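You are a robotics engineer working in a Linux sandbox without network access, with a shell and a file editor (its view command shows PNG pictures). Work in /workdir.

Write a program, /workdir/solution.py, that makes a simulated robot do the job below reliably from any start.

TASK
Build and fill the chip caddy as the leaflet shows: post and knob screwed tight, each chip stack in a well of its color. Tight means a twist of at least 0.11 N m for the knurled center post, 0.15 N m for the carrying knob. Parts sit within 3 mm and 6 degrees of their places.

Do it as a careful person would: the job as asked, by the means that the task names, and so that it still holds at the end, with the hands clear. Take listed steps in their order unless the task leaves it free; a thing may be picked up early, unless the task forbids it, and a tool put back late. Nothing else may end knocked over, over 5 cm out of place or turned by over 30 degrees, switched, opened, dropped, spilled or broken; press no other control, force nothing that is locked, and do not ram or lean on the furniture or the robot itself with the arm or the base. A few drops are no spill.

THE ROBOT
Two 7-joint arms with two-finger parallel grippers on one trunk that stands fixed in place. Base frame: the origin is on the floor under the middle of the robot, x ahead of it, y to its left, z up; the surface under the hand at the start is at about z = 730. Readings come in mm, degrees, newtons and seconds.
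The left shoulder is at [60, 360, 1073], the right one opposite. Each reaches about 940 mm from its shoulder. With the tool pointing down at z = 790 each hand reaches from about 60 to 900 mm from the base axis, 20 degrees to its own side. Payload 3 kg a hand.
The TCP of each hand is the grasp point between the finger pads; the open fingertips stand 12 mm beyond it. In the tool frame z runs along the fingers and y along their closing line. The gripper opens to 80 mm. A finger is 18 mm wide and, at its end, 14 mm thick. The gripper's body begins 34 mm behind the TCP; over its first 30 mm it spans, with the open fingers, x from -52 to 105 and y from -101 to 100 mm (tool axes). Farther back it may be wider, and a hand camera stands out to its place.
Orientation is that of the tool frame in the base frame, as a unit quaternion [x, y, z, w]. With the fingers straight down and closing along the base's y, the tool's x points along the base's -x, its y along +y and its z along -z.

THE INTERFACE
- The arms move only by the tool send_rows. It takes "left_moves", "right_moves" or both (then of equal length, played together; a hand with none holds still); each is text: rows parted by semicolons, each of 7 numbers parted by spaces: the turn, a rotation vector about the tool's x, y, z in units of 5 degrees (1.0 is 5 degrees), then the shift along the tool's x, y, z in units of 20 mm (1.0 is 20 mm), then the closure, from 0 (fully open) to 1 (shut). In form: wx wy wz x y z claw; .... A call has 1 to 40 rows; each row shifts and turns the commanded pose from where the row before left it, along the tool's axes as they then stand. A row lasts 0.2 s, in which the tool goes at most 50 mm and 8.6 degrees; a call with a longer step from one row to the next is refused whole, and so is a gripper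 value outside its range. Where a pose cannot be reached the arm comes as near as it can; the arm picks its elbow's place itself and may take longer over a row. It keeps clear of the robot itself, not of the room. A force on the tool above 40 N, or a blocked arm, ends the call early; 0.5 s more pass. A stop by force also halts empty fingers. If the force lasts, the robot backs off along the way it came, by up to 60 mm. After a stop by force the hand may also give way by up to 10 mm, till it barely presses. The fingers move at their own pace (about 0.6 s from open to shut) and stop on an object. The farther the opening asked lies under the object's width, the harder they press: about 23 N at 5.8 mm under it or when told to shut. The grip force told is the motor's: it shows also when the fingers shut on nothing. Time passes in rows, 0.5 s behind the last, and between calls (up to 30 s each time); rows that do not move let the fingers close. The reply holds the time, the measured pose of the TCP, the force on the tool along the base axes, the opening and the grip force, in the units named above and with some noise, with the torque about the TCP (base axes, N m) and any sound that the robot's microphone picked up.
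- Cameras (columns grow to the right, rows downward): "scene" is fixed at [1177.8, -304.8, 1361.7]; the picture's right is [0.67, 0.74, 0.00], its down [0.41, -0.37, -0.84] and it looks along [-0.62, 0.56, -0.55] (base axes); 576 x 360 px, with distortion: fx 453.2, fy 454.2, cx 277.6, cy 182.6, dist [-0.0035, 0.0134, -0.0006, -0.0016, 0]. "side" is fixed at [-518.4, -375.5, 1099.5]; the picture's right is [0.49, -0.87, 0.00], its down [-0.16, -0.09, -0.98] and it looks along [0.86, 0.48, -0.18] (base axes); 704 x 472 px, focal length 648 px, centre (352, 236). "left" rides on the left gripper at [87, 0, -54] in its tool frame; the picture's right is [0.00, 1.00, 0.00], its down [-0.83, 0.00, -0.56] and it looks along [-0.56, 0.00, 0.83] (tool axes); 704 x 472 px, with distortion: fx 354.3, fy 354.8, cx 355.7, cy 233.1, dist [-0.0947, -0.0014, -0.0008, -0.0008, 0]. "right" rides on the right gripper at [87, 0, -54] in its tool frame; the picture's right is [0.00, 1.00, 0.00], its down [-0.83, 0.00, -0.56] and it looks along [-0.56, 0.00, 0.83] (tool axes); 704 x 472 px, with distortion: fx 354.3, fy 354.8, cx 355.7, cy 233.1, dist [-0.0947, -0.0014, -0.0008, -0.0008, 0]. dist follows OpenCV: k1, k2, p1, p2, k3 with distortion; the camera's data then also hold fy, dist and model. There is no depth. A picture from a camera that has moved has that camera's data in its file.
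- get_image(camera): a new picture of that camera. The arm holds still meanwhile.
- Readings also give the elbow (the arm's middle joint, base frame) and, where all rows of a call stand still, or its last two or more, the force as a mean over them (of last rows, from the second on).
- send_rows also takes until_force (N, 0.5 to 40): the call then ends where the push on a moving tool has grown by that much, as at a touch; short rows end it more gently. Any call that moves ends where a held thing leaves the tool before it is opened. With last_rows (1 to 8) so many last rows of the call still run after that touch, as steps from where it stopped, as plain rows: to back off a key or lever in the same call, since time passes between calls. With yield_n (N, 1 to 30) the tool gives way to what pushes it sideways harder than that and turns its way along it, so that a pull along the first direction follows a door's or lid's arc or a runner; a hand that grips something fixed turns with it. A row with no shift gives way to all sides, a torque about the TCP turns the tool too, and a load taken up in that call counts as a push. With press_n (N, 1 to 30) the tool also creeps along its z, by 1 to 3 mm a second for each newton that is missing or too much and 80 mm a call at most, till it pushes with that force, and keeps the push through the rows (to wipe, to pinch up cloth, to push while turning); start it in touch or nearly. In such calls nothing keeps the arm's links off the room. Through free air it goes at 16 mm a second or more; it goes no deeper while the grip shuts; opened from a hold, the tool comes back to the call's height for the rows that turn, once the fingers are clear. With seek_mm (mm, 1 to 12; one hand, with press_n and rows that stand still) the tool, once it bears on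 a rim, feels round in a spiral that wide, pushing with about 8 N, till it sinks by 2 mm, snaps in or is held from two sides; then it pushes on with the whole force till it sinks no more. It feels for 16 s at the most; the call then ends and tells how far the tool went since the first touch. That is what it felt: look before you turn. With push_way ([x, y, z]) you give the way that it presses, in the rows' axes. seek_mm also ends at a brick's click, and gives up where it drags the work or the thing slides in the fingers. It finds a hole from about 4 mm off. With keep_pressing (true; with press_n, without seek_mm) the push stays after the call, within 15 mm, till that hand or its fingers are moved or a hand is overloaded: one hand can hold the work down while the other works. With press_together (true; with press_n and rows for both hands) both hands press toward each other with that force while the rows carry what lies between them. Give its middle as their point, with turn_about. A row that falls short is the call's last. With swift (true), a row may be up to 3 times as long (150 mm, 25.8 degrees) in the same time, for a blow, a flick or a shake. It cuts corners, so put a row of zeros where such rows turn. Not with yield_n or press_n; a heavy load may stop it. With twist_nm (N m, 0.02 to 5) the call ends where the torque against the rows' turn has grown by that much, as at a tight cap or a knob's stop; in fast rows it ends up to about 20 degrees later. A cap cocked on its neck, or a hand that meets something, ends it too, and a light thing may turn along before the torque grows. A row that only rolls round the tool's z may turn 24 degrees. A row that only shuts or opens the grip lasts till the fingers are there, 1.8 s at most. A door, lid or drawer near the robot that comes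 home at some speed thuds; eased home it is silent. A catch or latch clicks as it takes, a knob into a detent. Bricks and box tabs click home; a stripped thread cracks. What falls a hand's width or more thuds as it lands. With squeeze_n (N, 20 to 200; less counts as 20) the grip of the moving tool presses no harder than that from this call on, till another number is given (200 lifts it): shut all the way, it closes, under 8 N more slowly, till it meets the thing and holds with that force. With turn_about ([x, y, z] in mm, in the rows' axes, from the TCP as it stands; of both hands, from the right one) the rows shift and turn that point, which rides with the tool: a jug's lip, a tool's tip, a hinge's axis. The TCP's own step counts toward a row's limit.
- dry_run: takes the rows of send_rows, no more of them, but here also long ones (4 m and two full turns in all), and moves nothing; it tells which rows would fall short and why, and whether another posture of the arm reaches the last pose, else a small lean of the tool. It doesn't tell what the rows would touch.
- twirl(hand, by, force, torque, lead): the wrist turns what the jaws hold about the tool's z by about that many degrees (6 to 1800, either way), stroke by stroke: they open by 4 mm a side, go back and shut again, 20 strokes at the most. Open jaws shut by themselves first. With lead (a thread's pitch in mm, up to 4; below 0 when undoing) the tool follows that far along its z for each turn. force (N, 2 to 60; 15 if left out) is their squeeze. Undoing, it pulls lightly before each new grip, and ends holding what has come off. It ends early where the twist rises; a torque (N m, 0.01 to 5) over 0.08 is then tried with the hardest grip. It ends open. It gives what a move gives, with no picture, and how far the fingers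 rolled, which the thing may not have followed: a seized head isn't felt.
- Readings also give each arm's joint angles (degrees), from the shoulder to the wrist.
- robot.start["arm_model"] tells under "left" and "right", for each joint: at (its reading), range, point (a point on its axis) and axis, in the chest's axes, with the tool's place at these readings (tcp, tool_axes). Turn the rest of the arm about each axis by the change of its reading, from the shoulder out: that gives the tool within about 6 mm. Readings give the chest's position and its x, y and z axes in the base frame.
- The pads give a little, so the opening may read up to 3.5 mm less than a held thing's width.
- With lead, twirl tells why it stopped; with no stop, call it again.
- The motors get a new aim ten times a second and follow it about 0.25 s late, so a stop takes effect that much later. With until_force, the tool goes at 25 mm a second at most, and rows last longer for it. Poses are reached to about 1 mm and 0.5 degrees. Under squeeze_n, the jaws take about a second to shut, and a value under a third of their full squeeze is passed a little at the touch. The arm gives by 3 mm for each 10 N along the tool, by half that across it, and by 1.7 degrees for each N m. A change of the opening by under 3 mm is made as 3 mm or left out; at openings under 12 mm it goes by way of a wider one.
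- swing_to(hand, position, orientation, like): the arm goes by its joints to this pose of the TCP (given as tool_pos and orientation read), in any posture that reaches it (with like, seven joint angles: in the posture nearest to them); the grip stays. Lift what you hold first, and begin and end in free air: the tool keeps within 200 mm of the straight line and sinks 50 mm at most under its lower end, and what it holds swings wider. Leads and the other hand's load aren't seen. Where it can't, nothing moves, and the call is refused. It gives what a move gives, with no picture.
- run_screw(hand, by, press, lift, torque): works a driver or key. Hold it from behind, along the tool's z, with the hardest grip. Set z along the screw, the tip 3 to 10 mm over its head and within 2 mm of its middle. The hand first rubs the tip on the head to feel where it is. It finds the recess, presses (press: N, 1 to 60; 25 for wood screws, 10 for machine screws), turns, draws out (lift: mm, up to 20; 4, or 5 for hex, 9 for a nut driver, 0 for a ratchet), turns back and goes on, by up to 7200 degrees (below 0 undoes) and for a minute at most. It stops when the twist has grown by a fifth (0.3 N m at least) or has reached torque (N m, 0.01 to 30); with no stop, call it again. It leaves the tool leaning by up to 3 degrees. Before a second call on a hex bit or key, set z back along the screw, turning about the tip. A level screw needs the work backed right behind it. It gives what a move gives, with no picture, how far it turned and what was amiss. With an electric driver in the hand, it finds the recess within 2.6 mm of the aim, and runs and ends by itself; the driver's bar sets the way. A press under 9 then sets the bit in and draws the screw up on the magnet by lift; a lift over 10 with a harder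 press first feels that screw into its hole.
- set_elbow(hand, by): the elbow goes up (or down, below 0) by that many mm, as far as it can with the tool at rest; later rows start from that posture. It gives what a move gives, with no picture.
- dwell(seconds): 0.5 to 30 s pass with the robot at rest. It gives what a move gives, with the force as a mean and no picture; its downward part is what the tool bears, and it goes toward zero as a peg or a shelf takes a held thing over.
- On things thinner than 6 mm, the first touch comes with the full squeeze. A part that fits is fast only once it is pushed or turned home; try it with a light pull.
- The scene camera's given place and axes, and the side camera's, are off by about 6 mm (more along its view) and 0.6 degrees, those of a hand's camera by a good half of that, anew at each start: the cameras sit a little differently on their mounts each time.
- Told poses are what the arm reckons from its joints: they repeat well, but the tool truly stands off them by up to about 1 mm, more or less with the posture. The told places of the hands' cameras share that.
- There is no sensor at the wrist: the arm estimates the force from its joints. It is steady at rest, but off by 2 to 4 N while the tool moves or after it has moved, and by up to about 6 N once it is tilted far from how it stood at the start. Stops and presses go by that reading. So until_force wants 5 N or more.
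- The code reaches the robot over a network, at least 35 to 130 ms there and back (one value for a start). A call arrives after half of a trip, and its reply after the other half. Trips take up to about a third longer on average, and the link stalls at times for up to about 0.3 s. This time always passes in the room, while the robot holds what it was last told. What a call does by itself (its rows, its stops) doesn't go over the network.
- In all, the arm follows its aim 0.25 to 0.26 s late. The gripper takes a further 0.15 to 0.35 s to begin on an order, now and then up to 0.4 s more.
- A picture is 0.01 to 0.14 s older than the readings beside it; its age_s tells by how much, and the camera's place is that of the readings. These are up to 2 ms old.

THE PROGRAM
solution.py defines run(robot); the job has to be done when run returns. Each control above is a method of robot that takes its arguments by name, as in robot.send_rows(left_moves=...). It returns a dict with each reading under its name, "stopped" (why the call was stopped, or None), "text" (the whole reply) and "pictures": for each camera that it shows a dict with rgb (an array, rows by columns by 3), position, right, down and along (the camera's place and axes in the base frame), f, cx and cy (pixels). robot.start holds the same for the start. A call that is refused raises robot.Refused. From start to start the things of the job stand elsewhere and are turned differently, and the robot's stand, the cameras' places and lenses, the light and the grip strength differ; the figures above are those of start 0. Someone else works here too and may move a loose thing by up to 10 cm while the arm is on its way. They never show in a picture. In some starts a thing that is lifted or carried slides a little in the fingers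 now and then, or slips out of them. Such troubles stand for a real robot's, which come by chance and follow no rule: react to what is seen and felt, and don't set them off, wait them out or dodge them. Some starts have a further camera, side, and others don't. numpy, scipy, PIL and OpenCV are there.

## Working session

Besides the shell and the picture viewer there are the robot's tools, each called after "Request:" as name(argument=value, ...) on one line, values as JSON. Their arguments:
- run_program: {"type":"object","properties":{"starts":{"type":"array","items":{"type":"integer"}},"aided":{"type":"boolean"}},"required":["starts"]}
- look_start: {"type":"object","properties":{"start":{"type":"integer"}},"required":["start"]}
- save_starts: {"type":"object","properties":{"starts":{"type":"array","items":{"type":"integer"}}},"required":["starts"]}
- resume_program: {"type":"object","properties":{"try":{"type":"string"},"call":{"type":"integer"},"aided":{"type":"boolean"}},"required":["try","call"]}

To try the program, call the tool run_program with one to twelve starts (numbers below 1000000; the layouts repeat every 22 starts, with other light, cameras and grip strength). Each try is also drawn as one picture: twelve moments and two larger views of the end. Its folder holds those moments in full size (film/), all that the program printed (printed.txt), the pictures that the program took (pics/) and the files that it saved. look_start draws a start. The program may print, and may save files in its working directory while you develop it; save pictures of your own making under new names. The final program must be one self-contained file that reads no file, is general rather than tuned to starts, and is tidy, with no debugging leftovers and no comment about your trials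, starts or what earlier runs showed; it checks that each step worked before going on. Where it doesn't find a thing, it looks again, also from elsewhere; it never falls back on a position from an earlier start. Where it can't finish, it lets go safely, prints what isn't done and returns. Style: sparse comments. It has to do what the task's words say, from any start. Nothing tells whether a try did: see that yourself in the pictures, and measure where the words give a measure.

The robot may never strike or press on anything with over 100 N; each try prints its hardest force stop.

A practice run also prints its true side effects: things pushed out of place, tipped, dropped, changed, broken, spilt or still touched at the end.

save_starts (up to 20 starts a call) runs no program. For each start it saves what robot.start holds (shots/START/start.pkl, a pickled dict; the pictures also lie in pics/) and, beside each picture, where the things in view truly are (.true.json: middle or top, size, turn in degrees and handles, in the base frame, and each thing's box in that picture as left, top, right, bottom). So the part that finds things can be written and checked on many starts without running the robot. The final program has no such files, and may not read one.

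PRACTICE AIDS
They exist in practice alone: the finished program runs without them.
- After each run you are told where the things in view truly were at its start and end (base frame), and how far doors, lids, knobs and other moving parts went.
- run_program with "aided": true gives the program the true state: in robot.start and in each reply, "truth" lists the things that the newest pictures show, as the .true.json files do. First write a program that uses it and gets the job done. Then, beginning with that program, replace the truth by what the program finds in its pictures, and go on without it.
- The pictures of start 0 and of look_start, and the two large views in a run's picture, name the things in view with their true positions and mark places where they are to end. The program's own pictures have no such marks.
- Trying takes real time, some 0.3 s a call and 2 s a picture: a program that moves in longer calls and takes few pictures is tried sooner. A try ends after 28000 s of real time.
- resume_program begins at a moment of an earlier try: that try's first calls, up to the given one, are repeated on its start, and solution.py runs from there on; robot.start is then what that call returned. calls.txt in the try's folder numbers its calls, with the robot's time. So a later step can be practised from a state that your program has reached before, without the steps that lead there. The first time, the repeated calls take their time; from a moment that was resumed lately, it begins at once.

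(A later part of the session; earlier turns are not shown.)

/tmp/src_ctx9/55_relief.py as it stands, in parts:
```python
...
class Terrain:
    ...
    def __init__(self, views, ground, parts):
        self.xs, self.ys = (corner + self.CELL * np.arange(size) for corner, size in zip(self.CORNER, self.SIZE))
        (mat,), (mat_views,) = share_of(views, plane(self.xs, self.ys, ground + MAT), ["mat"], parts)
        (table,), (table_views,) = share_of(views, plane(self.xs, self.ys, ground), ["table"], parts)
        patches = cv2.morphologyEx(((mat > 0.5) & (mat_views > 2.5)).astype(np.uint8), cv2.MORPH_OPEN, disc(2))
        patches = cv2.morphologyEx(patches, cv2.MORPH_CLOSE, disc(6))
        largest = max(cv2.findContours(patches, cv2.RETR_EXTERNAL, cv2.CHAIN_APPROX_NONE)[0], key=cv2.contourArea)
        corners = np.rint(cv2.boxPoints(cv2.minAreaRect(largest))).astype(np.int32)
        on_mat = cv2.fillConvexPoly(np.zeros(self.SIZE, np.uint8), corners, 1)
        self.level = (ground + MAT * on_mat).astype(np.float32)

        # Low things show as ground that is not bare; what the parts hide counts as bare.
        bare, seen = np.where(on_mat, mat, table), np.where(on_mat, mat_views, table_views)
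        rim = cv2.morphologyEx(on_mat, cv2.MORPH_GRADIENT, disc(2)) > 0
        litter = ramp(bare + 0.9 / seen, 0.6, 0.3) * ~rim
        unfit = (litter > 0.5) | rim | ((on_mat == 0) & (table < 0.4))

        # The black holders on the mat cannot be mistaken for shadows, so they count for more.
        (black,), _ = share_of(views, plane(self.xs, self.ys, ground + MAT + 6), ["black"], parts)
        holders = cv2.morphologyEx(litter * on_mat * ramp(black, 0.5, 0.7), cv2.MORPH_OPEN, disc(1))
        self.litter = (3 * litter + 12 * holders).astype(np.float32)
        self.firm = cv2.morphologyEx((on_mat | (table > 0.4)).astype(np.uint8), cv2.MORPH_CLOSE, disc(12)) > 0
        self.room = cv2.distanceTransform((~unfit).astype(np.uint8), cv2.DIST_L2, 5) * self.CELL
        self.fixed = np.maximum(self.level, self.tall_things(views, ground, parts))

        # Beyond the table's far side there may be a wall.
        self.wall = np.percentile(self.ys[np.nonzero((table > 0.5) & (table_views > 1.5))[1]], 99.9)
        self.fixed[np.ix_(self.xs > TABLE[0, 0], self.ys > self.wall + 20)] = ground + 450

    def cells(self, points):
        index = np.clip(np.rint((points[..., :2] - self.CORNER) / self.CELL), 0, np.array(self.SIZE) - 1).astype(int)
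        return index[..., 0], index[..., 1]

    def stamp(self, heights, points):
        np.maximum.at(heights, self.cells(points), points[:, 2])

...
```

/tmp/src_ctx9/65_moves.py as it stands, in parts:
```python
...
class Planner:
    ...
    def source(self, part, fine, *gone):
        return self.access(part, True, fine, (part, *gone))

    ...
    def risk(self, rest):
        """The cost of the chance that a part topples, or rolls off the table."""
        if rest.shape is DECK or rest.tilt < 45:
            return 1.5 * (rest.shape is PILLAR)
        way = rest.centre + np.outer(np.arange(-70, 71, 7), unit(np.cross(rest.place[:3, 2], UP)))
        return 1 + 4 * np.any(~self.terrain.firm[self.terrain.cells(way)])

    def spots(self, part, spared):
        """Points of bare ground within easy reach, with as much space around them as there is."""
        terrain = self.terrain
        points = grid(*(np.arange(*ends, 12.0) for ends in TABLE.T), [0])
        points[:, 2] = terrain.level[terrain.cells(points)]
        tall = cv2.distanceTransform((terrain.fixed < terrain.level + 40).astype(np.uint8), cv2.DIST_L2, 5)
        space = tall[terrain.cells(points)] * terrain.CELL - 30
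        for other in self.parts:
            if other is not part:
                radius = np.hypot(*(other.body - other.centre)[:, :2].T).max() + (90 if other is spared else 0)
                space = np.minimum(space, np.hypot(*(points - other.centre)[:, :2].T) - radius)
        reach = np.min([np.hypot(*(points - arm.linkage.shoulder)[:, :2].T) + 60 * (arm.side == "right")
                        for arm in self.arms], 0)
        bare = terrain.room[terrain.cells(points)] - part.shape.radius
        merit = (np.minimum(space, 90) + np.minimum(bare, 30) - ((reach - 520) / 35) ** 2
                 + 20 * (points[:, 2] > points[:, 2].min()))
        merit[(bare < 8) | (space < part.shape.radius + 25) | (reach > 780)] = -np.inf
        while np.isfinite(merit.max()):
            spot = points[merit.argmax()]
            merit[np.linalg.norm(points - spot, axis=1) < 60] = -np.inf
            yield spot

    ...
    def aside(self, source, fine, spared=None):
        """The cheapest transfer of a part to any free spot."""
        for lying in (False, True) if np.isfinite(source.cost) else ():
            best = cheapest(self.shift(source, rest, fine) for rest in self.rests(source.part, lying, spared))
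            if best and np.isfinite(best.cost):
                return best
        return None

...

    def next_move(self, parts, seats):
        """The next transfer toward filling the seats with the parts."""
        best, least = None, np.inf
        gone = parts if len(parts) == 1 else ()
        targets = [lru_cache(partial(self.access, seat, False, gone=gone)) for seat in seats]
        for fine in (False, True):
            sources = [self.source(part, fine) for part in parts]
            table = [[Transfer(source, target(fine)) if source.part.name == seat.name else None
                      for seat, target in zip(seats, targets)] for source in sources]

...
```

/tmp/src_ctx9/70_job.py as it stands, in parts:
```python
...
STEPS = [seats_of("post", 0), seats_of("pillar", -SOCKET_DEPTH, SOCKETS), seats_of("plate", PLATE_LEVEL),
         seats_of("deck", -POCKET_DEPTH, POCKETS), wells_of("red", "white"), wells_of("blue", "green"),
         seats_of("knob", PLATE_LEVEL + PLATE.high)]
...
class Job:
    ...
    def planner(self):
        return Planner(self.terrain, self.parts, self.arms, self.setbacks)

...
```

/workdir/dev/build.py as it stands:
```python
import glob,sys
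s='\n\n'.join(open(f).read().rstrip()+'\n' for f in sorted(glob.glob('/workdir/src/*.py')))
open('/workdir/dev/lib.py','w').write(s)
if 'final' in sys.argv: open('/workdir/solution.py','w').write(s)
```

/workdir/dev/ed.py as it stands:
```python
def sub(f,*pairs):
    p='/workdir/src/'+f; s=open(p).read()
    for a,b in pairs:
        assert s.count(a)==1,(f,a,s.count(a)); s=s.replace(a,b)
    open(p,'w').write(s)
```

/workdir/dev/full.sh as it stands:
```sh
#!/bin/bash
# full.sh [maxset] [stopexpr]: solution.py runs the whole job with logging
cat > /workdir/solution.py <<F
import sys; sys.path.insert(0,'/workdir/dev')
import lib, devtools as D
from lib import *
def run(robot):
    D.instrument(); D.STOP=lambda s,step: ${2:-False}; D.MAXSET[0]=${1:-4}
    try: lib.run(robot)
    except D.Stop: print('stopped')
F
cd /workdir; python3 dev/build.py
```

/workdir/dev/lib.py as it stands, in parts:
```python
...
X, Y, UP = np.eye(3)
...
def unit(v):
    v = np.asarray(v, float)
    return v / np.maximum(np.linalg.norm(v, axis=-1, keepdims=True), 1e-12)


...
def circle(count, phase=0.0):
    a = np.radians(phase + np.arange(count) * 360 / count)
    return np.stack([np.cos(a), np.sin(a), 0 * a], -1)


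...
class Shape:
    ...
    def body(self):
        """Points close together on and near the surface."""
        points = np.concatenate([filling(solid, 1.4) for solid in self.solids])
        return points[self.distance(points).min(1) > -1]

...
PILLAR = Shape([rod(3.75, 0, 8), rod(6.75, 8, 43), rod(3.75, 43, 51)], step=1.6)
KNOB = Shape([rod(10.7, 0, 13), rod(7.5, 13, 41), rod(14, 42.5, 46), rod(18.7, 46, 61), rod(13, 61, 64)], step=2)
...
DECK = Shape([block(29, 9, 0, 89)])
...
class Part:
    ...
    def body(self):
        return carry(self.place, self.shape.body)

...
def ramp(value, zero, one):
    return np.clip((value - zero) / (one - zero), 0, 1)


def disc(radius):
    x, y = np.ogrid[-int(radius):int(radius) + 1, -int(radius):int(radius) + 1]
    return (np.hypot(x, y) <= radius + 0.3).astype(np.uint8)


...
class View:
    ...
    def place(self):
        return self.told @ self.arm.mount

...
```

```bash
cd /workdir && cat src/70_job.py
```

```text
# ---------------------------------------------------------------- the job

def seats_of(name, height, places=((0, 0, 0),)):
    return [(name, pose(p=at + height * UP)) for at in places]


def wells_of(*colours):
    return [(f"{colour} stack", pose(p=at - WELL_DEPTH * UP)) for colour, at in WELLS if colour in colours]


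# The steps of the leaflet: the parts of each, with their poses on the base.
STEPS = [seats_of("post", 0), seats_of("pillar", -SOCKET_DEPTH, SOCKETS), seats_of("plate", PLATE_LEVEL),
         seats_of("deck", -POCKET_DEPTH, POCKETS), wells_of("red", "white"), wells_of("blue", "green"),
         seats_of("knob", PLATE_LEVEL + PLATE.high)]

# The heights above its seat at which a part can catch on a rim, and below what height it has gone in.
ENTRIES = {POST: ([13], 9.5), PILLAR: ([6], 3.2), PLATE: ([32, 8], 3.5), DECK: ([49.5, 8], 3.5),
           STACK: ([50, 9.5], 3.5), KNOB: ([11.3], 9.9)}
SLIDE = 24  # how far a part may have slid down in the fingers unseen

# Where to feel for a hole: first close by, then farther out.
SEARCHES = [np.r_[0.8 * circle(6), 1.6 * circle(8, 15)], np.r_[1.2 * circle(6, 30), 2.1 * circle(10), 3 * circle(14)]]

# For the screwed parts: the twist in N m, with a margin over what counts as tight, the push in N that goes with it,
# how far above their seats they rest on their threads, and at what height and width they are held to be turned.
Screw = namedtuple("Screw", "twist press rise height width")
SCREWS = {POST: Screw(0.16, 10, 6, 36.5, 23.4), KNOB: Screw(0.2, 6, 8, 53.5, 37.4)}

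PARKS = {"left": (330, 360, 1290), "right": (380, -450, 1100)}


class Job:
    def __init__(self, robot):
        readings = dict(robot.start)
        self.left, self.right = self.arms = [Arm(robot, side, readings) for side in ("left", "right")]
        self.parts, self.tight, self.bumps = [], [], np.zeros((0, 3))
        self.terrain = self.ground = None
        self.setbacks = self.surveys = 0

    @property
    def base(self):
        return self.parts[0]

    @property
    def planner(self):
        return Planner(self.terrain, self.parts, self.arms, self.setbacks)

    def vacancies(self, step):
        return [Part(name, self.base.place @ seat, seat) for name, seat in step
                if not any(part.seat is seat for part in self.parts)]

    def slack(self, step):
        """The parts of this step that are on their threads but not yet tight."""
        return [part for part in self.parts for _, seat in step
                if part.seat is seat and part.shape in SCREWS and part not in self.tight]

    # ------------------------------------------------------------ getting about

    def travel(self, arm, goal, joints=None):
        """Brings the hand to a pose in free air: straight up, over everything, and straight down."""
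        room = self.terrain and Room(self.terrain, [part for part in self.parts if part is not arm.load])
        if joints is None:
            (joints,), (cost,) = arm.postures(goal[None], room)
            if not np.isfinite(cost):
                raise Trouble(f"the {arm.side} hand cannot reach that pose")
        if not room and arm.swing(goal, joints):
            return
        step = 14 if arm.load else 24
        for attempt in range(4 if room else 0):
            route = Router(arm, room, self.ground, attempt).route(goal, joints)
            if route:
                if route[0].tool[2, 3] > arm.pose[2, 3] + 2:
                    arm.go(route[0].tool, step=step)
                if all(arm.swing(*stop) for stop in route[1:]):
                    return arm.go(goal, step=step) if route[-1].tool[2, 3] > goal[2, 3] + 1 else None
        raise Refusal(f"there is no clear way for the {arm.side} hand")

    def park(self, arm):
        goal = pose(DOWN, PARKS[arm.side])
        if apart(arm.pose, goal)[0] > 10:
            self.travel(arm, goal)

    def make_room_for(self, arm):
        self.park(self.right if arm is self.left else self.left)

    # ------------------------------------------------------------ looking

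    def pictures(self, arm, stations):
        """Pictures from those of the stations (eye, target, heading) that the arm can get to."""
        views = []
        for station in stations:
            try:
                self.travel(arm, arm.aimed(*station))
            except Trouble:
                continue
            views.append(arm.picture())
        return views

    def glances(self, arm, point, count):
        """Pictures of a point from above, from sides as far apart as the arm allows."""
        outward = unit((point - arm.linkage.shoulder) * (1, 1, 0))
        turns = turn(UP, np.arange(0.0, 360, 30)) @ DOWN
        R = np.concatenate([turn(np.cross(outward, UP), lean) @ turns for lean in (0, 25)])
        tools = pose(R, point - 125 * R[:, :, 2])
        room = Room(self.terrain, self.parts)
        joints, cost = arm.postures(tools, room)
        cost[room.gap(carry(tools, np.concatenate([HAND, finger_points(80)])), 16) < 15] = np.inf
        eyes, views = (tools @ arm.camera)[:, :3, 3], []
        while len(views) < count and np.isfinite(cost.min()):
            k = cost.argmin()
            self.travel(arm, tools[k], joints[k])
            views.append(arm.picture())
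            cost += 4 * ramp(np.linalg.norm(eyes - eyes[k], axis=1), 140, 0)
        return views

    def survey(self):
        """Looks over the whole table and brings the places of all parts up to date."""
        left, right = self.arms
        shift = np.array([(0, 0, 0), (25, -30, -25), (-20, -15, -10)][self.surveys % 3])
        self.surveys += 1
        rows = ((310, (330, 200, 70)), (480, (-20, 100, 220, 340)), (640, (330, 210, 90)))
        self.make_room_for(left)
        left.open_to(80)
        views = self.pictures(left, [(shift + (x, y, 1140), (x + 110, y, 740), X) for x, ys in rows for y in ys]
                              + [(shift + (880, y, 1130), (820, y, 740), -X) for y in (130, 240, 350)])
        self.find_caddy(views)
        centre = self.base.place[:3, 3]
        views += self.pictures(left, [(centre + eye, centre, heading) for eye, heading in (
            ((0, 20, 280), -Y), ((0, 0, 280), X), ((-150, 0, 230), X), ((-40, -150, 230), Y + 0.3 * X))])
        self.calibrate(left, views)

        self.make_room_for(right)
        right.open_to(80)
        more = self.pictures(right, [(centre + eye, centre, heading) for eye, heading in (
            ((-80, -80, 260), X), ((-150, -60, 230), X), ((-40, -170, 230), Y + 0.3 * X))]
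            + [(shift + (x, -130, 1080), (x + 110, -50, 740), X) for x in (500, 660)]
            + [(shift + (870, y, 1080), (810, y + 60, 740), -X) for y in (-130, -20)])
        self.calibrate(right, more)
        self.take_stock(views + more)
        self.terrain = Terrain(views + more, self.ground, self.parts)
        self.terrain.stamp(self.terrain.fixed, self.bumps)

    def find_caddy(self, views):
        """Finds the base, wherever it stands now."""
        if self.parts and self.track_caddy(views, 4):
            return
        level = self.base.place[2, 3] if self.parts else TABLE_HEIGHT + MAT + BASE_HEIGHT
        self.parts = self.parts or [Part("base", np.eye(4), np.eye(4))]
        guide = self.guide
        rough = spot_base(views, level) if guide is self.base else spot_plate(views, level + PLATE_LEVEL)
        if guide.place[:3, 0] @ rough[:3, 0] < 0:
            rough = rough @ pose(turn(UP, 180))
        place, _ = fit(guide.shape, rough, views, [10, 10, 3, 0.01, 0.01, 5], reaches=(8, 5, 3))
        self.set_caddy(place)
        if self.ground and not self.track_caddy(views, 3):
            raise Trouble("the base was not found")

    def calibrate(self, arm, views):
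        """Learns from the base's outline how a camera sits on its hand, and from its wells the camera's white."""
        if arm.white is None:
            doubt = 5 if arm is self.left else 1
            place, quality = fit(BASE, self.base.place, views, [doubt, doubt, doubt / 2, 0.01, 0.01, doubt / 3],
                                 reaches=(6, 4, 3, 2, 1.2, 1, 1), arm=arm)
            if quality < 0.4:
                arm.mount = np.eye(4)
                raise Trouble("the base was not found")
            arm.white = white_of(views, place)
            for view in views:
                view.mask_fingers()
            if arm is self.left:
                self.base.place, self.ground = place, place[2, 3] - BASE_HEIGHT - MAT

    @property
    def guide(self):
        """The part that shows best where the caddy stands."""
        return next((part for part in self.parts if part.shape is PLATE and part.seat is not None), self.base)

    def set_caddy(self, place):
        """Moves the base and all that is on it, so that the guide is at this place."""
        change = place @ np.linalg.inv(self.guide.place)
        for part in self.parts:
            if part.seat is not None:
                part.place = change @ part.place

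    def track_caddy(self, views, doubt):
        """Follows small shifts of the caddy; tells whether it was seen."""
        guide = self.guide
        others = [part for part in self.parts if part is not guide and part is not self.base]
        reaches = [r for r in (12, 9, 6, 4, 2.5) if r <= 1.5 * doubt] + [1.5, 1, 1]
        place, guide.quality = fit(guide.shape, guide.place, views, [doubt, doubt, 0.5, 0.01, 0.01, doubt / 1.5],
                                   others, reaches)
        if guide.quality > 0.4:
            self.set_caddy(place)
        return guide.quality > 0.4

    def is_there(self, part, views, doubt):
        """Fits the part anew, if the views show it near its place."""
        before = part.place
        refine(part, views, self.parts, self.ground, doubt)
        if is_shown(part, views, self.parts):
            return True
        part.place = before
        return False

    def is_seated(self, seat, views):
        """Whether the views show a part of the right kind in this seat."""
        home = self.base.place @ seat.seat
        others = [part for part in self.parts if part.seat is not seat.seat and not part.overlaps(seat)]
        rise = SCREWS[seat.shape].rise if seat.shape in SCREWS and seat not in self.tight else 0
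        seat.place, seat.quality = fit(seat.shape, moved(home, 0.7 * rise * UP), views, [1.5, 1.5, 3, 1.5, 1.5, 1.5],
                                       others, (4, 2.5, 1.5, 1, 1))
        off = seat.centre - carry(home, seat.shape.middle[None])[0]
        return (is_shown(seat, views, others) and seat.offset(home)[1] < 5
                and np.hypot(*off[:2]) < 2.6 and off[2] < rise + (5 if seat.shape in (STACK, DECK) else 2.9))

    def take_stock(self, views):
        """Keeps the parts that are still where they were, and looks for the others."""
        for part in self.parts[1:]:
            if part.seat is None:
                there = not part.dropped and self.is_there(part, views, 3)
            else:
                there = self.guide is not self.base and part.shape in (POST, PILLAR, PLATE) or self.is_seated(part, views)
            if not there:
                self.parts.remove(part)
        for step in STEPS:
            self.parts += [seat for seat in self.vacancies(step) if self.missing(seat.name) and self.is_seated(seat, views)]
            if self.vacancies(step):
                break
        if self.missing("plate"):
            plate = Part("plate", spot_plate(views, self.ground + MAT))
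            if self.is_there(plate, views, 4):
                self.parts.append(plate)

        # What is not on the table may have fallen on the plate, or on what stands in it.
        zones = [(TABLE, self.ground)]
        if self.guide is not self.base:
            x, y, z = self.guide.place[:3, 3]
            zones += [(np.add.outer((-150, 150), (x, y)), z + rise) for rise in (-4, 25)]
        for least, (box, ground) in itertools.product((0.56, 0.5, 0.45), zones):
            names = [name for name in KINDS if self.missing(name) and name != "plate"]
            if names:
                finder = Finder(views, box, ground, self.parts, names)
                for name in names:
                    finder.find(name, self.missing(name), least)
        for part in self.parts:
            if part.seat is None:
                refine(part, views, self.parts, self.ground, 1.5)

    def missing(self, name):
        return KINDS[name][2] - sum(part.name == name for part in self.parts)

    def check_surroundings(self, view):
        """Makes sure that the loose parts which the view shows well have not been moved."""
        for part in self.parts:
            if (part.seat is None and part is not view.arm.load and np.linalg.norm(part.centre - view.eye) < 320
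                    and sightings(part, [view], self.parts)[0] > 0.7 and colouring(part, [view], self.parts) < 0.15
                    and fit(part.shape, part.place, [view], [1.5] * 6, set(self.parts) - {part})[1] < 0.5):
                raise Trouble(f"the {part.name} is no longer where it was")

    def track_load(self, view, proof=1.0):
        """Finds how the held part sits between the fingers."""
        arm, part = view.arm, view.arm.load
        part.place = view.tool @ inverse(arm.grasp)
        refine_held(part, view, [other for other in self.parts if other is not part], proof)
        arm.grasp = inverse(part.place) @ view.tool

    # ------------------------------------------------------------ handling

    def reach_for(self, arm, part, tool, joints, opening):
        """Puts the open fingers around a part; tells the tool's pose there, or None if the part has shifted."""
        self.make_room_for(arm)
        self.travel(arm, moved(tool, HOVER * UP), joints)
        arm.open_to(80)
        view, before = arm.picture(), part.place
        if not self.is_there(part, [view], 2.5) and not self.is_there(part, self.glances(arm, part.centre, 3), 5):
            raise Trouble(f"the {part.name} is no longer where it was")
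        self.check_surroundings(view)
        if np.any(part.offset(before) > (5, 7)):
            return None
        tool = part.place @ inverse(before) @ tool
        if np.any(apart(arm.pose, view.tool) > 3):
            self.travel(arm, moved(tool, HOVER * UP), joints)
        arm.claw = 1 - opening / 80
        arm.go(moved(tool, HOVER * UP))
        arm.open_to(opening)
        if arm.feel(moved(tool, -UP), 3.5) > 3.5:
            tips = carry(arm.pose, finger_points(opening))
            self.bumps = np.r_[self.bumps, tips[tips[:, 2] < min(tips[:, 2].min() + 2, self.ground + 25)]]
            raise Trouble(f"the hand met something on its way to the {part.name}")
        return tool

    def take(self, transfer):
        """Picks up the part; tells whether it did."""
        arm, part = transfer.arm, transfer.part
        tool = self.reach_for(arm, part, transfer.pick, transfer.pick_joints, transfer.width + transfer.gape)
        if tool is None:
            return False
        arm.open_to(0)
        if abs(arm.opening - transfer.width) > 4:
            arm.open_to(transfer.width + transfer.gape)
            self.parts.remove(part)
            raise Trouble(f"the fingers did not get hold of the {part.name}")
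        arm.load, arm.grasp, arm.origin = part, transfer.grasp @ inverse(tool) @ arm.pose, part.place
        arm.rise(35, 10)
        self.track_load(arm.picture())
        return True

    def tool_for(self, arm, target):
        """The tool's pose, near its present one, that has the held part at the target."""
        now, goal = arm.pose @ inverse(arm.grasp), target.place
        spin = angle_about(goal[:3, 2], goal[:3, 0], now[:3, 0])
        return goal @ pose(turn(UP, 180 * round(spin / 180) if target.shape in (DECK, PLATE) else spin)) @ arm.grasp

    def put(self, arm, target, tool=None, joints=None):
        """Puts the held part in a seat or on a free spot, or, if it now sits too badly for that, on another spot."""
        part = arm.load
        tries = 0
        for _ in range(4):
            if tool is None:
                target, tool, joints = self.planner.placing(arm, [target] if target else [])
            seated = target.seat is not None
            self.travel(arm, moved(tool, (seated * ENTRIES[part.shape][0][0] + SLIDE) * UP), joints)
            view, planned = arm.picture(), tool
            self.track_load(view, 0.25 if tries else 1.0)
            if seated:
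                if not self.track_caddy([view], 1.5) and not self.track_caddy([view], 8):
                    raise Trouble("the caddy is no longer where it was")
                target.place = self.base.place @ target.seat
            self.check_surroundings(view)
            tool = self.tool_for(arm, target)
            if np.any(apart(tool, planned) > (7, 5)):
                tool = None
            elif self.insert(arm, tool, tries) if seated else arm.touch_down(tool, SLIDE, 3) < SLIDE - 2:
                arm.open_to(arm.opening + RELEASE)
                arm.rise(HOVER, 15)
                arm.open_to(80)
                return self.confirm(arm, part, target)
            elif tries:
                break
            else:
                tries += 1
        raise Trouble(f"the {part.name} did not go into its place")

    def insert(self, arm, tool, tries):
        """Lowers the held part into its seat; on a rim, tries a little to each side. Tells whether it went in."""
        rims, inside = ENTRIES[arm.load.shape]
        top, unsure = rims[0], tries > 0 or arm.load.shape in SCREWS
        height = SLIDE if unsure else arm.touch_down(tool, top + SLIDE, inside)
        if unsure or height > inside and np.abs(np.subtract(rims, height)).min() > 2:
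            # The rim beside the hole tells how far the part has slid along its axis.
            beside = moved(tool, 6 * unit(tool[:3, 1] * (1, 1, 0)))
            tool = moved(tool, (arm.touch_down(beside, top + min(height + 3, SLIDE), 0) - top) * UP)
            height = arm.touch_down(tool, top + 3, inside)
        for offset in SEARCHES[tries]:
            if height > inside:
                height = arm.touch_down(moved(tool, offset), height + 2, inside, height)
        if height > inside:
            arm.rise(top + SLIDE - height)
        return height <= inside

    def confirm(self, arm, part, target):
        """Makes sure that a part that was let go is where it should be."""
        part.seat = target.seat
        for look in (lambda: [arm.picture()], lambda: self.glances(arm, part.centre, 3)):
            views = look()
            if target.seat is None:
                if self.is_there(part, views, 4):
                    return
            elif self.track_caddy(views, 2) and self.is_seated(part, views):
                return
        raise Trouble(f"the {part.name} did not stay where it was put")

    def tighten(self, part):
        """Screws down a part that sits on its thread."""
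        least, press, _, height, width = SCREWS[part.shape]
        grasps = one_grasp(pose(DOWN, (0, 0, height + PAD_MIDDLE)), width)
        room = Room(self.terrain, [other for other in self.parts if other is not part])
        ways = Access(part, room, self.arms, True, grasps).ways
        arm = min(ways, key=lambda arm: ways[arm][0][0])
        (cost,), (tool,), (joints,) = ways[arm]
        if not np.isfinite(cost):
            raise Trouble(f"there is no room to turn the {part.name}")
        tool = self.reach_for(arm, part, tool, joints, width + GAPE)
        if tool is None:
            return
        tool = pose(along(-UP, tool[:3, 0]), tool[:3, 3])
        if part.shape is POST:
            # The palm has to clear the post's shaft, or it would turn the post back between strokes.
            arm.feel(moved(tool, -11 * UP), 0)
            tool[2, 3] = arm.pose[2, 3] + 2.5
        twist = arm.screw(tool, (self.base.place @ part.seat)[2, 3] + height + PAD_MIDDLE - 2, least, press)
        arm.rise(HOVER, 15)
        arm.open_to(80)
        if twist < least:
            raise Trouble(f"the {part.name} did not get tight")
        self.tight.append(part)
        views = self.glances(arm, part.centre, 3)
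        if not (self.track_caddy(views, 6) and self.is_seated(part, views)):
            self.tight.remove(part)
            raise Trouble(f"the {part.name} is not down on its seat")
        print(f"The {part.name} is tight at {twist:.2f} N m.")

    # ------------------------------------------------------------ the steps

    def advance(self, step):
        """Makes one move toward finishing a step."""
        seats = self.vacancies(step)
        if not seats:
            return self.tighten(self.slack(step)[0])
        parts = [part for part in self.parts if part.seat is None and any(part.name == seat.name for seat in seats)]
        if not parts:
            raise Trouble(f"the {seats[0].name} was not found")
        transfer = self.planner.next_move(parts, seats)
        if self.take(transfer):
            self.put(transfer.arm, transfer.target, transfer.put, transfer.put_joints)

    def withdraw(self, arm):
        """Puts down what the hand holds, lets go, and lifts the hand clear."""
        with suppress(Trouble):
            if arm.load:
                self.put(arm, None)
        with suppress(Trouble):
            if arm.load:
                arm.feel(moved(arm.pose, (self.ground - arm.pose[2, 3]) * UP), 0)
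        with suppress(Trouble):
            if arm.pose[2, 3] < TABLE_HEIGHT + 200:
                arm.open_to(min(arm.opening + RELEASE, 80))
                arm.move(moved(arm.pose, min(TABLE_HEIGHT + 200 - arm.pose[2, 3], 90) * UP), 15)
            arm.open_to(80)

    def unfinished(self):
        return [step for step in STEPS if not self.parts or self.vacancies(step) or self.slack(step)]

    def build(self):
        """Works through the steps; after a setback it looks over the table anew."""
        informed, moves, in_a_row = self.terrain is not None, 0, 0
        while self.setbacks < 14 and in_a_row < 5 and moves < 70:
            try:
                if not informed:
                    self.survey()
                    informed = True
                if not self.unfinished():
                    return
                moves += 1
                self.advance(self.unfinished()[0])
                in_a_row = 0
            except (Trouble, ValueError) as trouble:
                print(f"Setback: {trouble}.")
                informed &= isinstance(trouble, Refusal) and not in_a_row
                in_a_row += 1
                self.setbacks += 1
                for arm in self.arms:
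                    self.withdraw(arm)

    def finish(self):
        self.build()
        for arm in self.arms:
            with suppress(Trouble):
                self.park(arm)
        for step in self.unfinished():
            print("Not done:", ", ".join(name for name, _ in step))


def run(robot):
    Job(robot).finish()
```

```bash
cd /workdir && cat dev/t_prec2.py && cat dev/t_plan.py && cat dev/devtools.py
```

```text
from load import *
from lib import *
import devtools as D, t_plan, time
for f in sorted(glob.glob('/workdir/runs/0[23]*_start*/ck50.pkl'),key=lambda f:int(re.search(r'start(\d+)',f).group(1))%22):
    s=int(re.search(r'start(\d+)',f).group(1)); job=D.restore(f); t=time.time(); x=job.planner.securing()
    if x: print(s%22,s, t_plan.desc(x),x.target.centre.round(),round(x.target.tilt),'%.0fs'%(time.time()-t),flush=True)
from load import *
from lib import *
import time
def arms_of(s):
    st=pickle.load(open('/workdir/shots/%d/start.pkl'%(s%22),'rb')); return [Arm(None,x,st) for x in('left','right')]
def desc(t):
    g=t.grasp; return '%s c%.1f lean%.0f h%.0f tilts %.0f/%.0f'%(t.arm.side[0],t.cost,angle_about(Y,-UP,g[:3,2]) if abs(g[1,2])<.01 else angle(-UP,g[:3,2]),(g@[0,0,3.5,1])[2],angle(t.pick[:3,2],-UP),angle(t.put[:3,2],-UP))
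def world(s):
    parts=[Part(*p) for p in pickle.load(open('/workdir/dev/found%d.pkl'%s,'rb'))]
    t=pickle.load(open('/workdir/dev/ter%d.pkl'%s,'rb')); t.wall=t.ys[np.argmax(t.fixed[300]>1100)]; t.inland=t.depth_in(t.firm)
    return parts,t,arms_of(s)
if __name__=='__main__':
  for s in [int(a) for a in sys.argv[1:]] or STARTS:
    parts,ter,arms=world(s); T=parts[0].place; parts[0].seat=np.eye(4); print('==',s)
    st=lambda *k:[(c+' stack',pose(p=a-8.4*UP)) for c,a in WELLS if c in k]
    steps=[[('post',pose(p=(0,0,5)))],[('pillar',pose(p=a-8*UP)) for a in SOCKETS],[('plate',pose(p=35*UP))],[('deck',pose(p=a-8.4*UP)) for a in POCKETS],st('red','white'),st('blue','green'),[('knob',pose(p=63*UP))]]
    t=time.time(); line=''
    for step in steps:
        seats=[Part(n,T@l,l) for n,l in step]; n=0
        while seats and n<12:
            n+=1; t0=time.time()
            cand=[p for p in parts if p.seat is None and any(p.name==x.name for x in seats)]
            try: x=Planner(ter,parts,arms,0).next_move(cand,seats)
            except Trouble as e:
                print('   FAIL',e,[p.centre.round() for p in cand]); parts=[p for p in parts if p not in cand]; break
            if x.cost>6 or x.target.seat is None: print('  ',x.part.name,x.part.centre.round(),'t%.0f'%x.part.tilt,desc(x),'->','seat' if x.target.seat is not None else '%s t%.0f'%(x.target.centre.round(),x.target.tilt),'%.0fs'%(time.time()-t0))
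            else: line+=' %s:%.1f%s'%(x.part.name[:3],x.cost,x.arm.side[0])
            with open('/tmp/joints.txt','a') as f: print(s,x.part.name[:3],*x.pick_joints.round(),*x.put_joints.round(),file=f)
            x.part.place=x.target.place; x.part.seat=x.target.seat
            if x.target in seats: seats.remove(x.target)
    print('  ',line,'%.0fs'%(time.time()-t),flush=True)
import numpy as np, json, time, os, pickle, traceback
import lib
np.set_printoptions(suppress=True,precision=1,linewidth=170)
N=[0]
def log(*a):
    with open('log.txt','a') as f: print(*a,file=f)
def statics():
    d={'shape:'+k:getattr(lib,k) for k in('BASE','PLATE','POST','PILLAR','KNOB','STACK','DECK')}
    d.update({'seat:%d:%d'%(i,j):s for i,st in enumerate(lib.STEPS) for j,(_,s) in enumerate(st)}); return d
def dump(job,path):
    ids={id(v):k for k,v in statics().items()}; ids[id(job.left.robot)]='robot'
    class P(pickle.Pickler):
        def persistent_id(s,o): return ids.get(id(o))
    rd=job.left.readings; pics=rd.pop('pictures'); ter=job.terrain; job.terrain=getattr(ter,'path',None)
    if ter is not None and job.terrain is None:
        ter.path=job.terrain=os.path.abspath('ter%d.pkl'%N[0]); pickle.dump(ter,open(ter.path,'wb'))
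    P(open(path,'wb')).dump((job,N[0])); rd['pictures']=pics; job.terrain=ter
def restore(path,robot=None):
    d=statics(); d['robot']=robot
    class U(pickle.Unpickler):
        def persistent_load(s,k): return d[k]
    job,n=U(open(path,'rb')).load(); N[0]=n
    if job.terrain: job.terrain=upgrade(pickle.load(open(job.terrain,'rb')))
    job.left.readings['pictures']={}
    if job.terrain and not hasattr(job.terrain,'wall'): job.terrain.wall=job.terrain.ys[np.argmax(job.terrain.fixed[300]>1100)]
    job.__dict__.setdefault('bumps',np.zeros((0,3)))
    for p in job.parts: p.place=lib.pose(lib.Rotation.from_matrix(p.place[:3,:3]).as_matrix(),p.place[:3,3])
    for p in job.parts: p.__dict__.setdefault('dropped',False)
    if robot: job.left.readings.update(robot.start)
    return job
def six(T): return np.r_[T[:3,3],lib.rotation_vector(T[:3,:3])]
TRUTH=[]
def instrument():
    orig=lib.Arm.call
    def call(s,control,**a):
        t=time.time(); err=None; r=s.readings
        try: st=orig(s,control,**a)
        except lib.Trouble as e:
            err=e; st=str(e)
        if err is None or 'refused' not in st: N[0]+=1
        o={k:v for k,v in a.items() if not k.endswith('_moves') and k not in('like','orientation','hand','position','camera')}
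        n=sum(v.count(';')+1 for k,v in a.items() if k.endswith('_moves'))
        if control=='get_image':
            if 'truth' in r: TRUTH[:]=r['truth']
            with open('views.jsonl','a') as f: f.write(json.dumps(dict(n=N[0],side=s.side,opening=s.opening,camera=s.camera.tolist(),mount=s.mount.tolist(),white=None if s.white is None else s.white.tolist(),truth=r.get('truth')))+'\n')
            log(f" {N[0]} {s.side[0]} pic")
        else:
            extra=[x[:150] for x in r['text'].split('\n') if x and not x.startswith(('left_','right_','chest','time','left joints','right joints','stopped','truth'))]
            log(f" {N[0]} {s.side[0]} {control[:5]} n{n} {o or ''} t{r['time']:.0f} p={np.array(s.reading('tool_pos'))} {'' if 'until_force' in a or 'press_n' in a or 'squeeze_n' in a or n==1 else 'e=%s q=%s '%(np.rint(s.reading('elbow')).astype(int),np.rint(s.joints).astype(int))}F={s.reading('ft_force')} {'Tz=%s '%s.reading('torque')[2] if 'press_n' in a or 'squeeze_n' in a else ''}w={s.opening}/{s.reading('grip_force')} {(st or '')[:75]} {extra or ''} ({time.time()-t:.0f}s)")
        if err: raise err
        return st
    lib.Arm.call=call
    pic=lib.Arm.picture
    def picture(s):
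        v=pic(s); v.n=N[0]; return v
    lib.Arm.picture=picture
    def note(kind,p,views,before,ok,others):
        tr=[np.array(x['centre'])-p.centre for x in TRUTH if 'centre' in x and x['name'].split()[-1]==p.name.split()[-1] or x['name']=='caddy base'==p.name]
        e=min(tr,key=np.linalg.norm) if tr else ''
        col=lib.colouring(p,views,others) if views and all(v.arm.white is not None for v in views) else -1
        if len(views)<6 or not ok: log(f"   {kind} {p.name} {ok} q{p.quality:.2f} col{col:.2f} c={p.centre} tilt{p.tilt:.1f} moved={p.centre-lib.carry(before,p.shape.middle[None])[0]} {p.offset(before)[1]:.1f}deg err={e}")
        with open('fits.jsonl','a') as f: f.write(json.dumps(dict(kind=kind,name=p.name,views=[v.n for v in views],place=p.place.tolist(),before=before.tolist(),q=p.quality))+'\n')
    J=lib.Job
    def wrap(name,fn):
        o=getattr(J,name); setattr(J,name,lambda s,*a,**k:fn(o,s,*a,**k))
    def is_there(o,s,p,views,d):
        b=p.place; ok=o(s,p,views,d); note('there',p,views,b,ok,s.parts); return ok
    def is_seated(o,s,p,views):
        b=s.base.place@p.seat; ok=o(s,p,views); note('seated',p,views,b,ok,s.parts); return ok
    def track_caddy(o,s,views,d):
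        p=s.guide; b=p.place; ok=o(s,views,d); note('caddy',p,views,b,ok,s.parts); return ok
    def track_load(o,s,view,*a):
        p=view.arm.load; b=p.place; o(s,view,*a); note('load',p,[view],b,True,s.parts)
    def take(o,s,t):
        g=t.grasp
        log(f"TAKE {t.part.name} {t.part.centre} tilt{t.part.tilt:.0f} {t.arm.side} cost{t.cost:.1f} lean{lib.angle_about(lib.Y,-lib.UP,g[:3,2]):.0f} h{(g@[0,0,3.5,1])[2]:.0f} tilts {lib.angle(t.pick[:3,2],-lib.UP):.0f}/{lib.angle(t.put[:3,2],-lib.UP):.0f} -> {'seat' if t.target.seat is not None else 'spot'} {t.target.centre}")
        return o(s,t)
    td=lib.Arm.touch_down; H=[]
    def touch_down(s,*a):
        h=td(s,*a); H.append(h); log(f"   touch {h:.1f}"); return h
    lib.Arm.touch_down=touch_down
    def insert(o,s,arm,tool,*a):
        H.clear(); ok=o(s,arm,tool,*a); log(f"   LOWER {ok} off={arm.pose[:3,3]-tool[:3,3]} {np.array(H)}"); return ok
    def advance(o,s,step):
        dump(s,'ck%d.pkl'%N[0]); log('CHECKPOINT',N[0],'clock %.0f'%(time.time()-T0))
        if STOP(s,step): raise Stop
        try: return o(s,step)
        except (lib.Trouble,ValueError) as e:
            log('TROUBLE',e,[(f.name,f.lineno) for f in traceback.extract_tb(e.__traceback__) if 'lib' in f.filename]); raise
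    def survey(o,s):
        try: o(s); log('SURVEY',N[0],'missing',[n for n in lib.KINDS if s.missing(n)],'seated',sum(p.seat is not None for p in s.parts))
        except (lib.Trouble,ValueError) as e:
            log('TROUBLE survey',e,[(f.name,f.lineno) for f in traceback.extract_tb(e.__traceback__) if 'lib' in f.filename]); raise
    def withdraw(o,s,arm):
        if s.setbacks>MAXSET[0]: raise Stop
        return o(s,arm)
    for k,f in dict(is_there=is_there,is_seated=is_seated,track_caddy=track_caddy,track_load=track_load,take=take,insert=insert,advance=advance,survey=survey,withdraw=withdraw).items(): wrap(k,f)
class Stop(Exception): pass
T0=time.time(); MAXSET=[3]
def STOP(s,step): return False
def upgrade(t):
    if not hasattr(t,'inland'): t.inland=t.depth_in(t.firm)
    return t
```

```bash
cd /workdir/dev && cat > /tmp/e1.py <<'EOF'
from ed import sub
sub('55_relief.py',
("""        self.firm = cv2.morphologyEx((on_mat | (table > 0.4)).astype(np.uint8), cv2.MORPH_CLOSE, disc(12)) > 0
        self.room = cv2.distanceTransform((~unfit).astype(np.uint8), cv2.DIST_L2, 5) * self.CELL
""","""        firm = cv2.morphologyEx((on_mat | (table > 0.4)).astype(np.uint8), cv2.MORPH_CLOSE, disc(12))
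        self.inland, self.room = self.depth_in(firm), self.depth_in(~unfit)
"""),
("""    def stamp(self, heights, points):
""","""    def depth_in(self, area):
        \"\"\"How far each cell lies within the area.\"\"\"
        return cv2.distanceTransform(area.astype(np.uint8), cv2.DIST_L2, 5) * self.CELL

    def stamp(self, heights, points):
"""))
sub('65_moves.py',
("""        if rest.shape is DECK or rest.tilt < 45:
            return 1.5 * (rest.shape is PILLAR)
        way = rest.centre + np.outer(np.arange(-70, 71, 7), unit(np.cross(rest.place[:3, 2], UP)))
        return 1 + 4 * np.any(~self.terrain.firm[self.terrain.cells(way)])
""","""        terrain = self.terrain
        cost = 3 * ramp(terrain.inland[terrain.cells(rest.centre)], 75, 35)
        if rest.shape is DECK or rest.tilt < 45:
            return cost + 1.5 * (rest.shape is PILLAR)
        way = rest.centre + np.outer(np.arange(-70, 71, 7), unit(np.cross(rest.place[:3, 2], UP)))
        return cost + 1 + 4 * np.any(terrain.inland[terrain.cells(way)] == 0)
"""),
("""        points[:, 2] = terrain.level[terrain.cells(points)]
        tall = cv2.distanceTransform((terrain.fixed < terrain.level + 40).astype(np.uint8), cv2.DIST_L2, 5)
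        space = tall[terrain.cells(points)] * terrain.CELL - 30
""","""        cells = terrain.cells(points)
        points[:, 2] = terrain.level[cells]
        space = terrain.depth_in(terrain.fixed < terrain.level + 40)[cells] - 30
"""),
("""        bare = terrain.room[terrain.cells(points)] - part.shape.radius
        merit = (np.minimum(space, 90) + np.minimum(bare, 30) - ((reach - 520) / 35) ** 2
                 + 20 * (points[:, 2] > points[:, 2].min()))
""","""        bare = terrain.room[cells] - part.shape.radius
        merit = (np.minimum(space, 90) + np.minimum(bare, 30) + np.minimum(terrain.inland[cells], 75)
                 + 10 * (points[:, 2] > points[:, 2].min()) - ((reach - 520) / 35) ** 2)
"""),
("""    def next_move(self, parts, seats):
""","""    def securing(self):
        \"\"\"A transfer to a safe spot for a knob that lies with its head on the mat's edge, where it may roll off.\"\"\"
        for knob in self.parts:
            if knob.shape is KNOB and 60 < knob.tilt < 76:
                head = knob.body[KNOB.body[:, 2] > 45]
                if np.ptp(self.terrain.level[self.terrain.cells(head[head[:, 2].argmin()] + 6 * circle(12))]) > 1:
                    transfer = self.aside(self.source(knob, True), True)
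                    return transfer if transfer and transfer.cost < self.HARD else None
        return None

    def next_move(self, parts, seats):
"""))
sub('70_job.py',
("""        part.seat = target.seat
        for look in""","""        if target.seat is not None:
            part.seat, part.place = target.seat, target.place
        for look in"""),
("""        transfer = self.planner.next_move(parts, seats)
""","""        planner = self.planner
        transfer = step is not STEPS[-1] and planner.securing() or planner.next_move(parts, seats)
"""))
EOF
python3 /tmp/e1.py 2>&1 || (cp /tmp/e1.py ./e1_tmp.py && python3 e1_tmp.py; rm e1_tmp.py); cd /workdir && python3 dev/build.py && grep -n "firm" src/*.py; cd dev; export OMP_NUM_THREADS=1; time python3 t_prec2.py
```

```text
Traceback (most recent call last):
  File "/tmp/e1.py", line 1, in <module>
    from ed import sub
ModuleNotFoundError: No module named 'ed'
src/40_arm.py:136:        width, firm = self.opening, 0
src/40_arm.py:141:            self.open_to(0, squeeze_n=int(np.clip(19 + 3 * firm, 22, 34)))
src/40_arm.py:151:            firm += bool(seated) and twist > 0.1
src/40_arm.py:152:            if seated and twist > least + 0.05 * (firm < 2):
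src/55_relief.py:66:        firm = cv2.morphologyEx((on_mat | (table > 0.4)).astype(np.uint8), cv2.MORPH_CLOSE, disc(12))
src/55_relief.py:67:        self.inland, self.room = self.depth_in(firm), self.depth_in(~unfit)
src/70_job.py:337:                return self.confirm(arm, part, target)
src/70_job.py:361:    def confirm(self, arm, part, target):
3 47 r c8.9 lean-25 h54 tilts 44/25 [524.  60. 772.] 0 1s
3 69 r c8.9 lean-25 h54 tilts 44/25 [524.  60. 772.] 0 1s
4 92 r c11.2 lean-100 h27 tilts 30/20 [632.  48. 755.] 80 1s
4 48 r c11.2 lean-100 h27 tilts 30/20 [632.  48. 755.] 80 1s
11 55 r c15.2 lean-70 h54 tilts 21/10 [608.  48. 755.] 80 0s
21 65 r c10.6 lean-38 h51 tilts 34/38 [536.  60. 771.] 0 0s
real	0m3.808s
user	0m3.433s
sys	0m0.352s
```

```bash
cd /workdir/dev; export OMP_NUM_THREADS=1; (timeout 550 python3 t_plan.py 22 23 24 25 26 27 28 29 30 31 32 > /tmp/p1.txt 2>&1 &) ; timeout 550 python3 t_plan.py 33 34 35 36 37 38 39 40 41 42 43 > /tmp/p2.txt 2>&1; sleep 20; cat /tmp/p1.txt /tmp/p2.txt | grep -E "==|FAIL|Error|\[.*->.*\[|c1[0-9]" | cut -c1-150
```

```text
== 22
   knob [670.  77. 758.] t89 l c16.0 lean64 h54 tilts 26/64 -> seat 7s
== 23
   post [758. -35. 751.] t74 r c7.3 lean115 h12 tilts 41/25 -> [536.  48. 751.] t90 15s
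   knob [836. -39. 752.] t70 r c6.1 lean115 h27 tilts 45/35 -> [416.  24. 756.] t80 7s
== 24
   pillar [ 698. -114.  737.] t90 l c11.7 lean64 h30 tilts 26/64 -> seat 6s
== 25
   pillar [713.  26. 765.] t0 l c3.1 lean0 h34 tilts 0/0 -> [548.  48. 765.] t0 6s
   post [749.  24. 751.] t90 l c4.2 lean-90 h25 tilts 0/0 -> [608.  36. 751.] t90 14s
   pillar [799.  74. 765.] t0 l c11.8 lean52 h37 tilts 52/52 -> seat 3s
== 26
   white stack [745.  -5. 781.] t0 l c1.9 lean0 h70 tilts 0/0 -> [524.  48. 781.] t0 17s
   green stack [796.  56. 781.] t0 l c2.4 lean-15 h70 tilts 15/15 -> [644.  48. 781.] t0 20s
   pillar [690. -59. 739.] t81 r c16.9 lean70 h34 tilts 18/70 -> [536. -24. 765.] t0 7s
   knob [831. -62. 751.] t70 r c6.0 lean100 h54 tilts 31/20 -> [464.  36. 755.] t80 7s
== 27
   pillar [711.  86. 765.] t0 l c2.9 lean0 h34 tilts 0/0 -> [548. 144. 765.] t0 12s
   post [772.  87. 751.] t90 l c4.1 lean115 h12 tilts 25/25 -> [608. 144. 751.] t90 12s
   post [608. 144. 751.] t90 l c12.9 lean82 h47 tilts 11/82 -> seat 10s
   knob [860. 129. 750.] t92 l c5.7 lean115 h54 tilts 23/35 -> [464. 120. 756.] t80 5s
== 28
   white stack [749.  76. 781.] t0 l c1.5 lean0 h70 tilts 0/0 -> [524.  60. 781.] t0 13s
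   post [724.  21. 751.] t90 l c13.2 lean90 h58 tilts 0/90 -> seat 14s
   pillar [595. -61. 737.] t90 r c10.2 lean70 h34 tilts 20/70 -> [548. -12. 765.] t0 16s
   pillar [656. -62. 737.] t90 r c10.5 lean64 h37 tilts 26/64 -> [608. -12. 765.] t0 8s
   knob [807.  20. 756.] t80 l c4.7 lean115 h54 tilts 35/35 -> [404.  24. 756.] t80 8s
== 29
   post [649.  14. 753.] t87 l c5.8 lean82 h25 tilts 5/8 -> [524.  60. 751.] t90 15s
== 30
   white stack [756. 128. 782.] t0 l c1.4 lean0 h70 tilts 0/0 -> [536. 108. 782.] t0 17s
   green stack [830. 118. 782.] t0 l c4.9 lean45 h76 tilts 45/45 -> [332. 276. 782.] t0 12s
   pillar [519.  -9. 738.] t90 l c15.8 lean-45 h37 tilts 45/45 -> seat 9s
== 31
   post [610.  53. 751.] t90 l c14.1 lean115 h12 tilts 26/25 -> [620. 108. 751.] t90 14s
   pillar [615. -10. 737.] t90 r c10.9 lean70 h37 tilts 20/70 -> seat 4s
   blue stack [918. 364. 749.] t90 l c11.3 lean64 h70 tilts 26/64 -> seat 17s
== 32
   pillar [638. -61. 736.] t90 r c10.5 lean64 h37 tilts 26/64 -> seat 4s
   knob [814. -52. 751.] t70 r c5.7 lean100 h54 tilts 31/20 -> [464.  36. 755.] t80 8s
== 33
   post [756. -36. 742.] t90 r c4.8 lean115 h12 tilts 25/25 -> [524.  72. 751.] t90 18s
   post [524.  72. 751.] t90 l c12.6 lean82 h47 tilts 11/82 -> seat 13s
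   blue stack [925. 312. 749.] t90 l c6.7 lean64 h64 tilts 26/64 -> [464.  36. 780.] t0 8s
   knob [857. -45. 751.] t69 l c18.2 lean38 h54 tilts 36/38 -> seat 3s
== 34
   pillar [506. -60. 738.] t93 r c8.9 lean70 h34 tilts 23/70 -> [548. -12. 765.] t0 10s
== 35
   white stack [751.  77. 781.] t0 l c1.9 lean15 h70 tilts 15/15 -> [428. 228. 781.] t0 17s
   post [742. -24. 751.] t90 l c11.8 lean90 h58 tilts 0/90 -> seat 13s
== 36
   post [635. -39. 751.] t90 l c15.0 lean76 h58 tilts 26/76 -> seat 9s
   pillar [843. -21. 765.] t0 r c12.7 lean70 h37 tilts 70/70 -> seat 4s
   white stack [915. 223. 763.] t109 l c4.7 lean-82 h54 tilts 27/8 -> [344.  24. 759.] t90 17s
   blue stack [809. 361. 774.] t45 l c6.6 lean70 h42 tilts 25/70 -> [452.  60. 781.] t0 9s
== 37
   deck [279. 385. 740.] t90 r c12.1 lean70 h80 tilts 20/70 -> [452.  36. 784.] t0 6s
   blue stack [857. 383. 750.] t90 l c9.0 lean70 h76 tilts 21/70 -> [464.  36. 781.] t0 14s
== 38
   post [628.  59. 742.] t90 l c13.4 lean115 h12 tilts 25/25 -> [416.  24. 742.] t90 13s
   pillar [746.  38. 737.] t90 r c10.0 lean70 h37 tilts 20/70 -> seat 6s
   knob [612. 115. 757.] t88 l c7.0 lean115 h27 tilts 27/35 -> [404. 120. 755.] t80 8s
== 39
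   deck [308. 402. 745.] t86 r c10.5 lean52 h68 tilts 34/52 -> seat 7s
   blue stack [928. 376. 749.] t90 l c10.9 lean64 h64 tilts 26/64 -> seat 9s
== 40
   pillar [ 807. -111.  737.] t90 r c10.9 lean64 h30 tilts 26/64 -> seat 5s
   pillar [ 525. -110.  738.] t93 l c15.3 lean64 h37 tilts 29/64 -> [524.  24. 765.] t0 11s
   deck [315. 289. 782.] t17 r c4.6 lean-25 h68 tilts 8/25 -> [428. -12. 784.] t0 7s
   knob [578. -22. 760.] t93 l c2.7 lean-90 h27 tilts 3/10 -> [368. -24. 756.] t80 8s
== 41
   post [701.  26. 752.] t90 r c10.6 lean58 h34 tilts 32/58 -> seat 3s
   pillar [699. -67. 738.] t90 l c6.8 lean-100 h34 tilts 10/10 -> [524.  60. 747.] t90 13s
   white stack [843. 251. 781.] t0 l c2.2 lean15 h70 tilts 15/15 -> [428. 228. 781.] t0 15s
   red stack [825. 149. 781.] t0 l c2.7 lean-15 h76 tilts 15/15 -> [548.  36. 781.] t0 13s
   deck [319. 348. 746.] t86 r c8.9 lean64 h75 tilts 23/64 -> [428.  36. 784.] t0 7s
== 42
   white stack [751. 177. 782.] t0 l c1.3 lean0 h70 tilts 0/0 -> [548. 144. 782.] t0 8s
   pillar [679. 132. 766.] t0 l c2.8 lean15 h34 tilts 15/15 -> [488.  96. 766.] t0 7s
   knob [823. 102. 772.] t0 l c5.3 lean30 h54 tilts 30/30 -> [440.  24. 763.] t0 6s
   post [739. 112. 752.] t90 l c11.8 lean82 h58 tilts 11/82 -> seat 9s
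== 43
   post [506. -58. 742.] t90 l c15.8 lean76 h58 tilts 14/76 -> seat 3s
   pillar [597. -22. 746.] t90 l c15.9 lean64 h37 tilts 30/64 -> seat 6s
   blue stack [931. 308. 750.] t90 l c12.8 lean58 h76 tilts 32/58 -> seat 15s
```

```bash
cd /workdir && dev/full.sh 5 && cat solution.py && free -m
```

```text
import sys; sys.path.insert(0,'/workdir/dev')
import lib, devtools as D
from lib import *
def run(robot):
    D.instrument(); D.STOP=lambda s,step: False; D.MAXSET[0]=5
    try: lib.run(robot)
    except D.Stop: print('stopped')
               total        used        free      shared  buff/cache   available
Mem:            3984         332        3253          13         632        3652
Swap:              0           0           0
```

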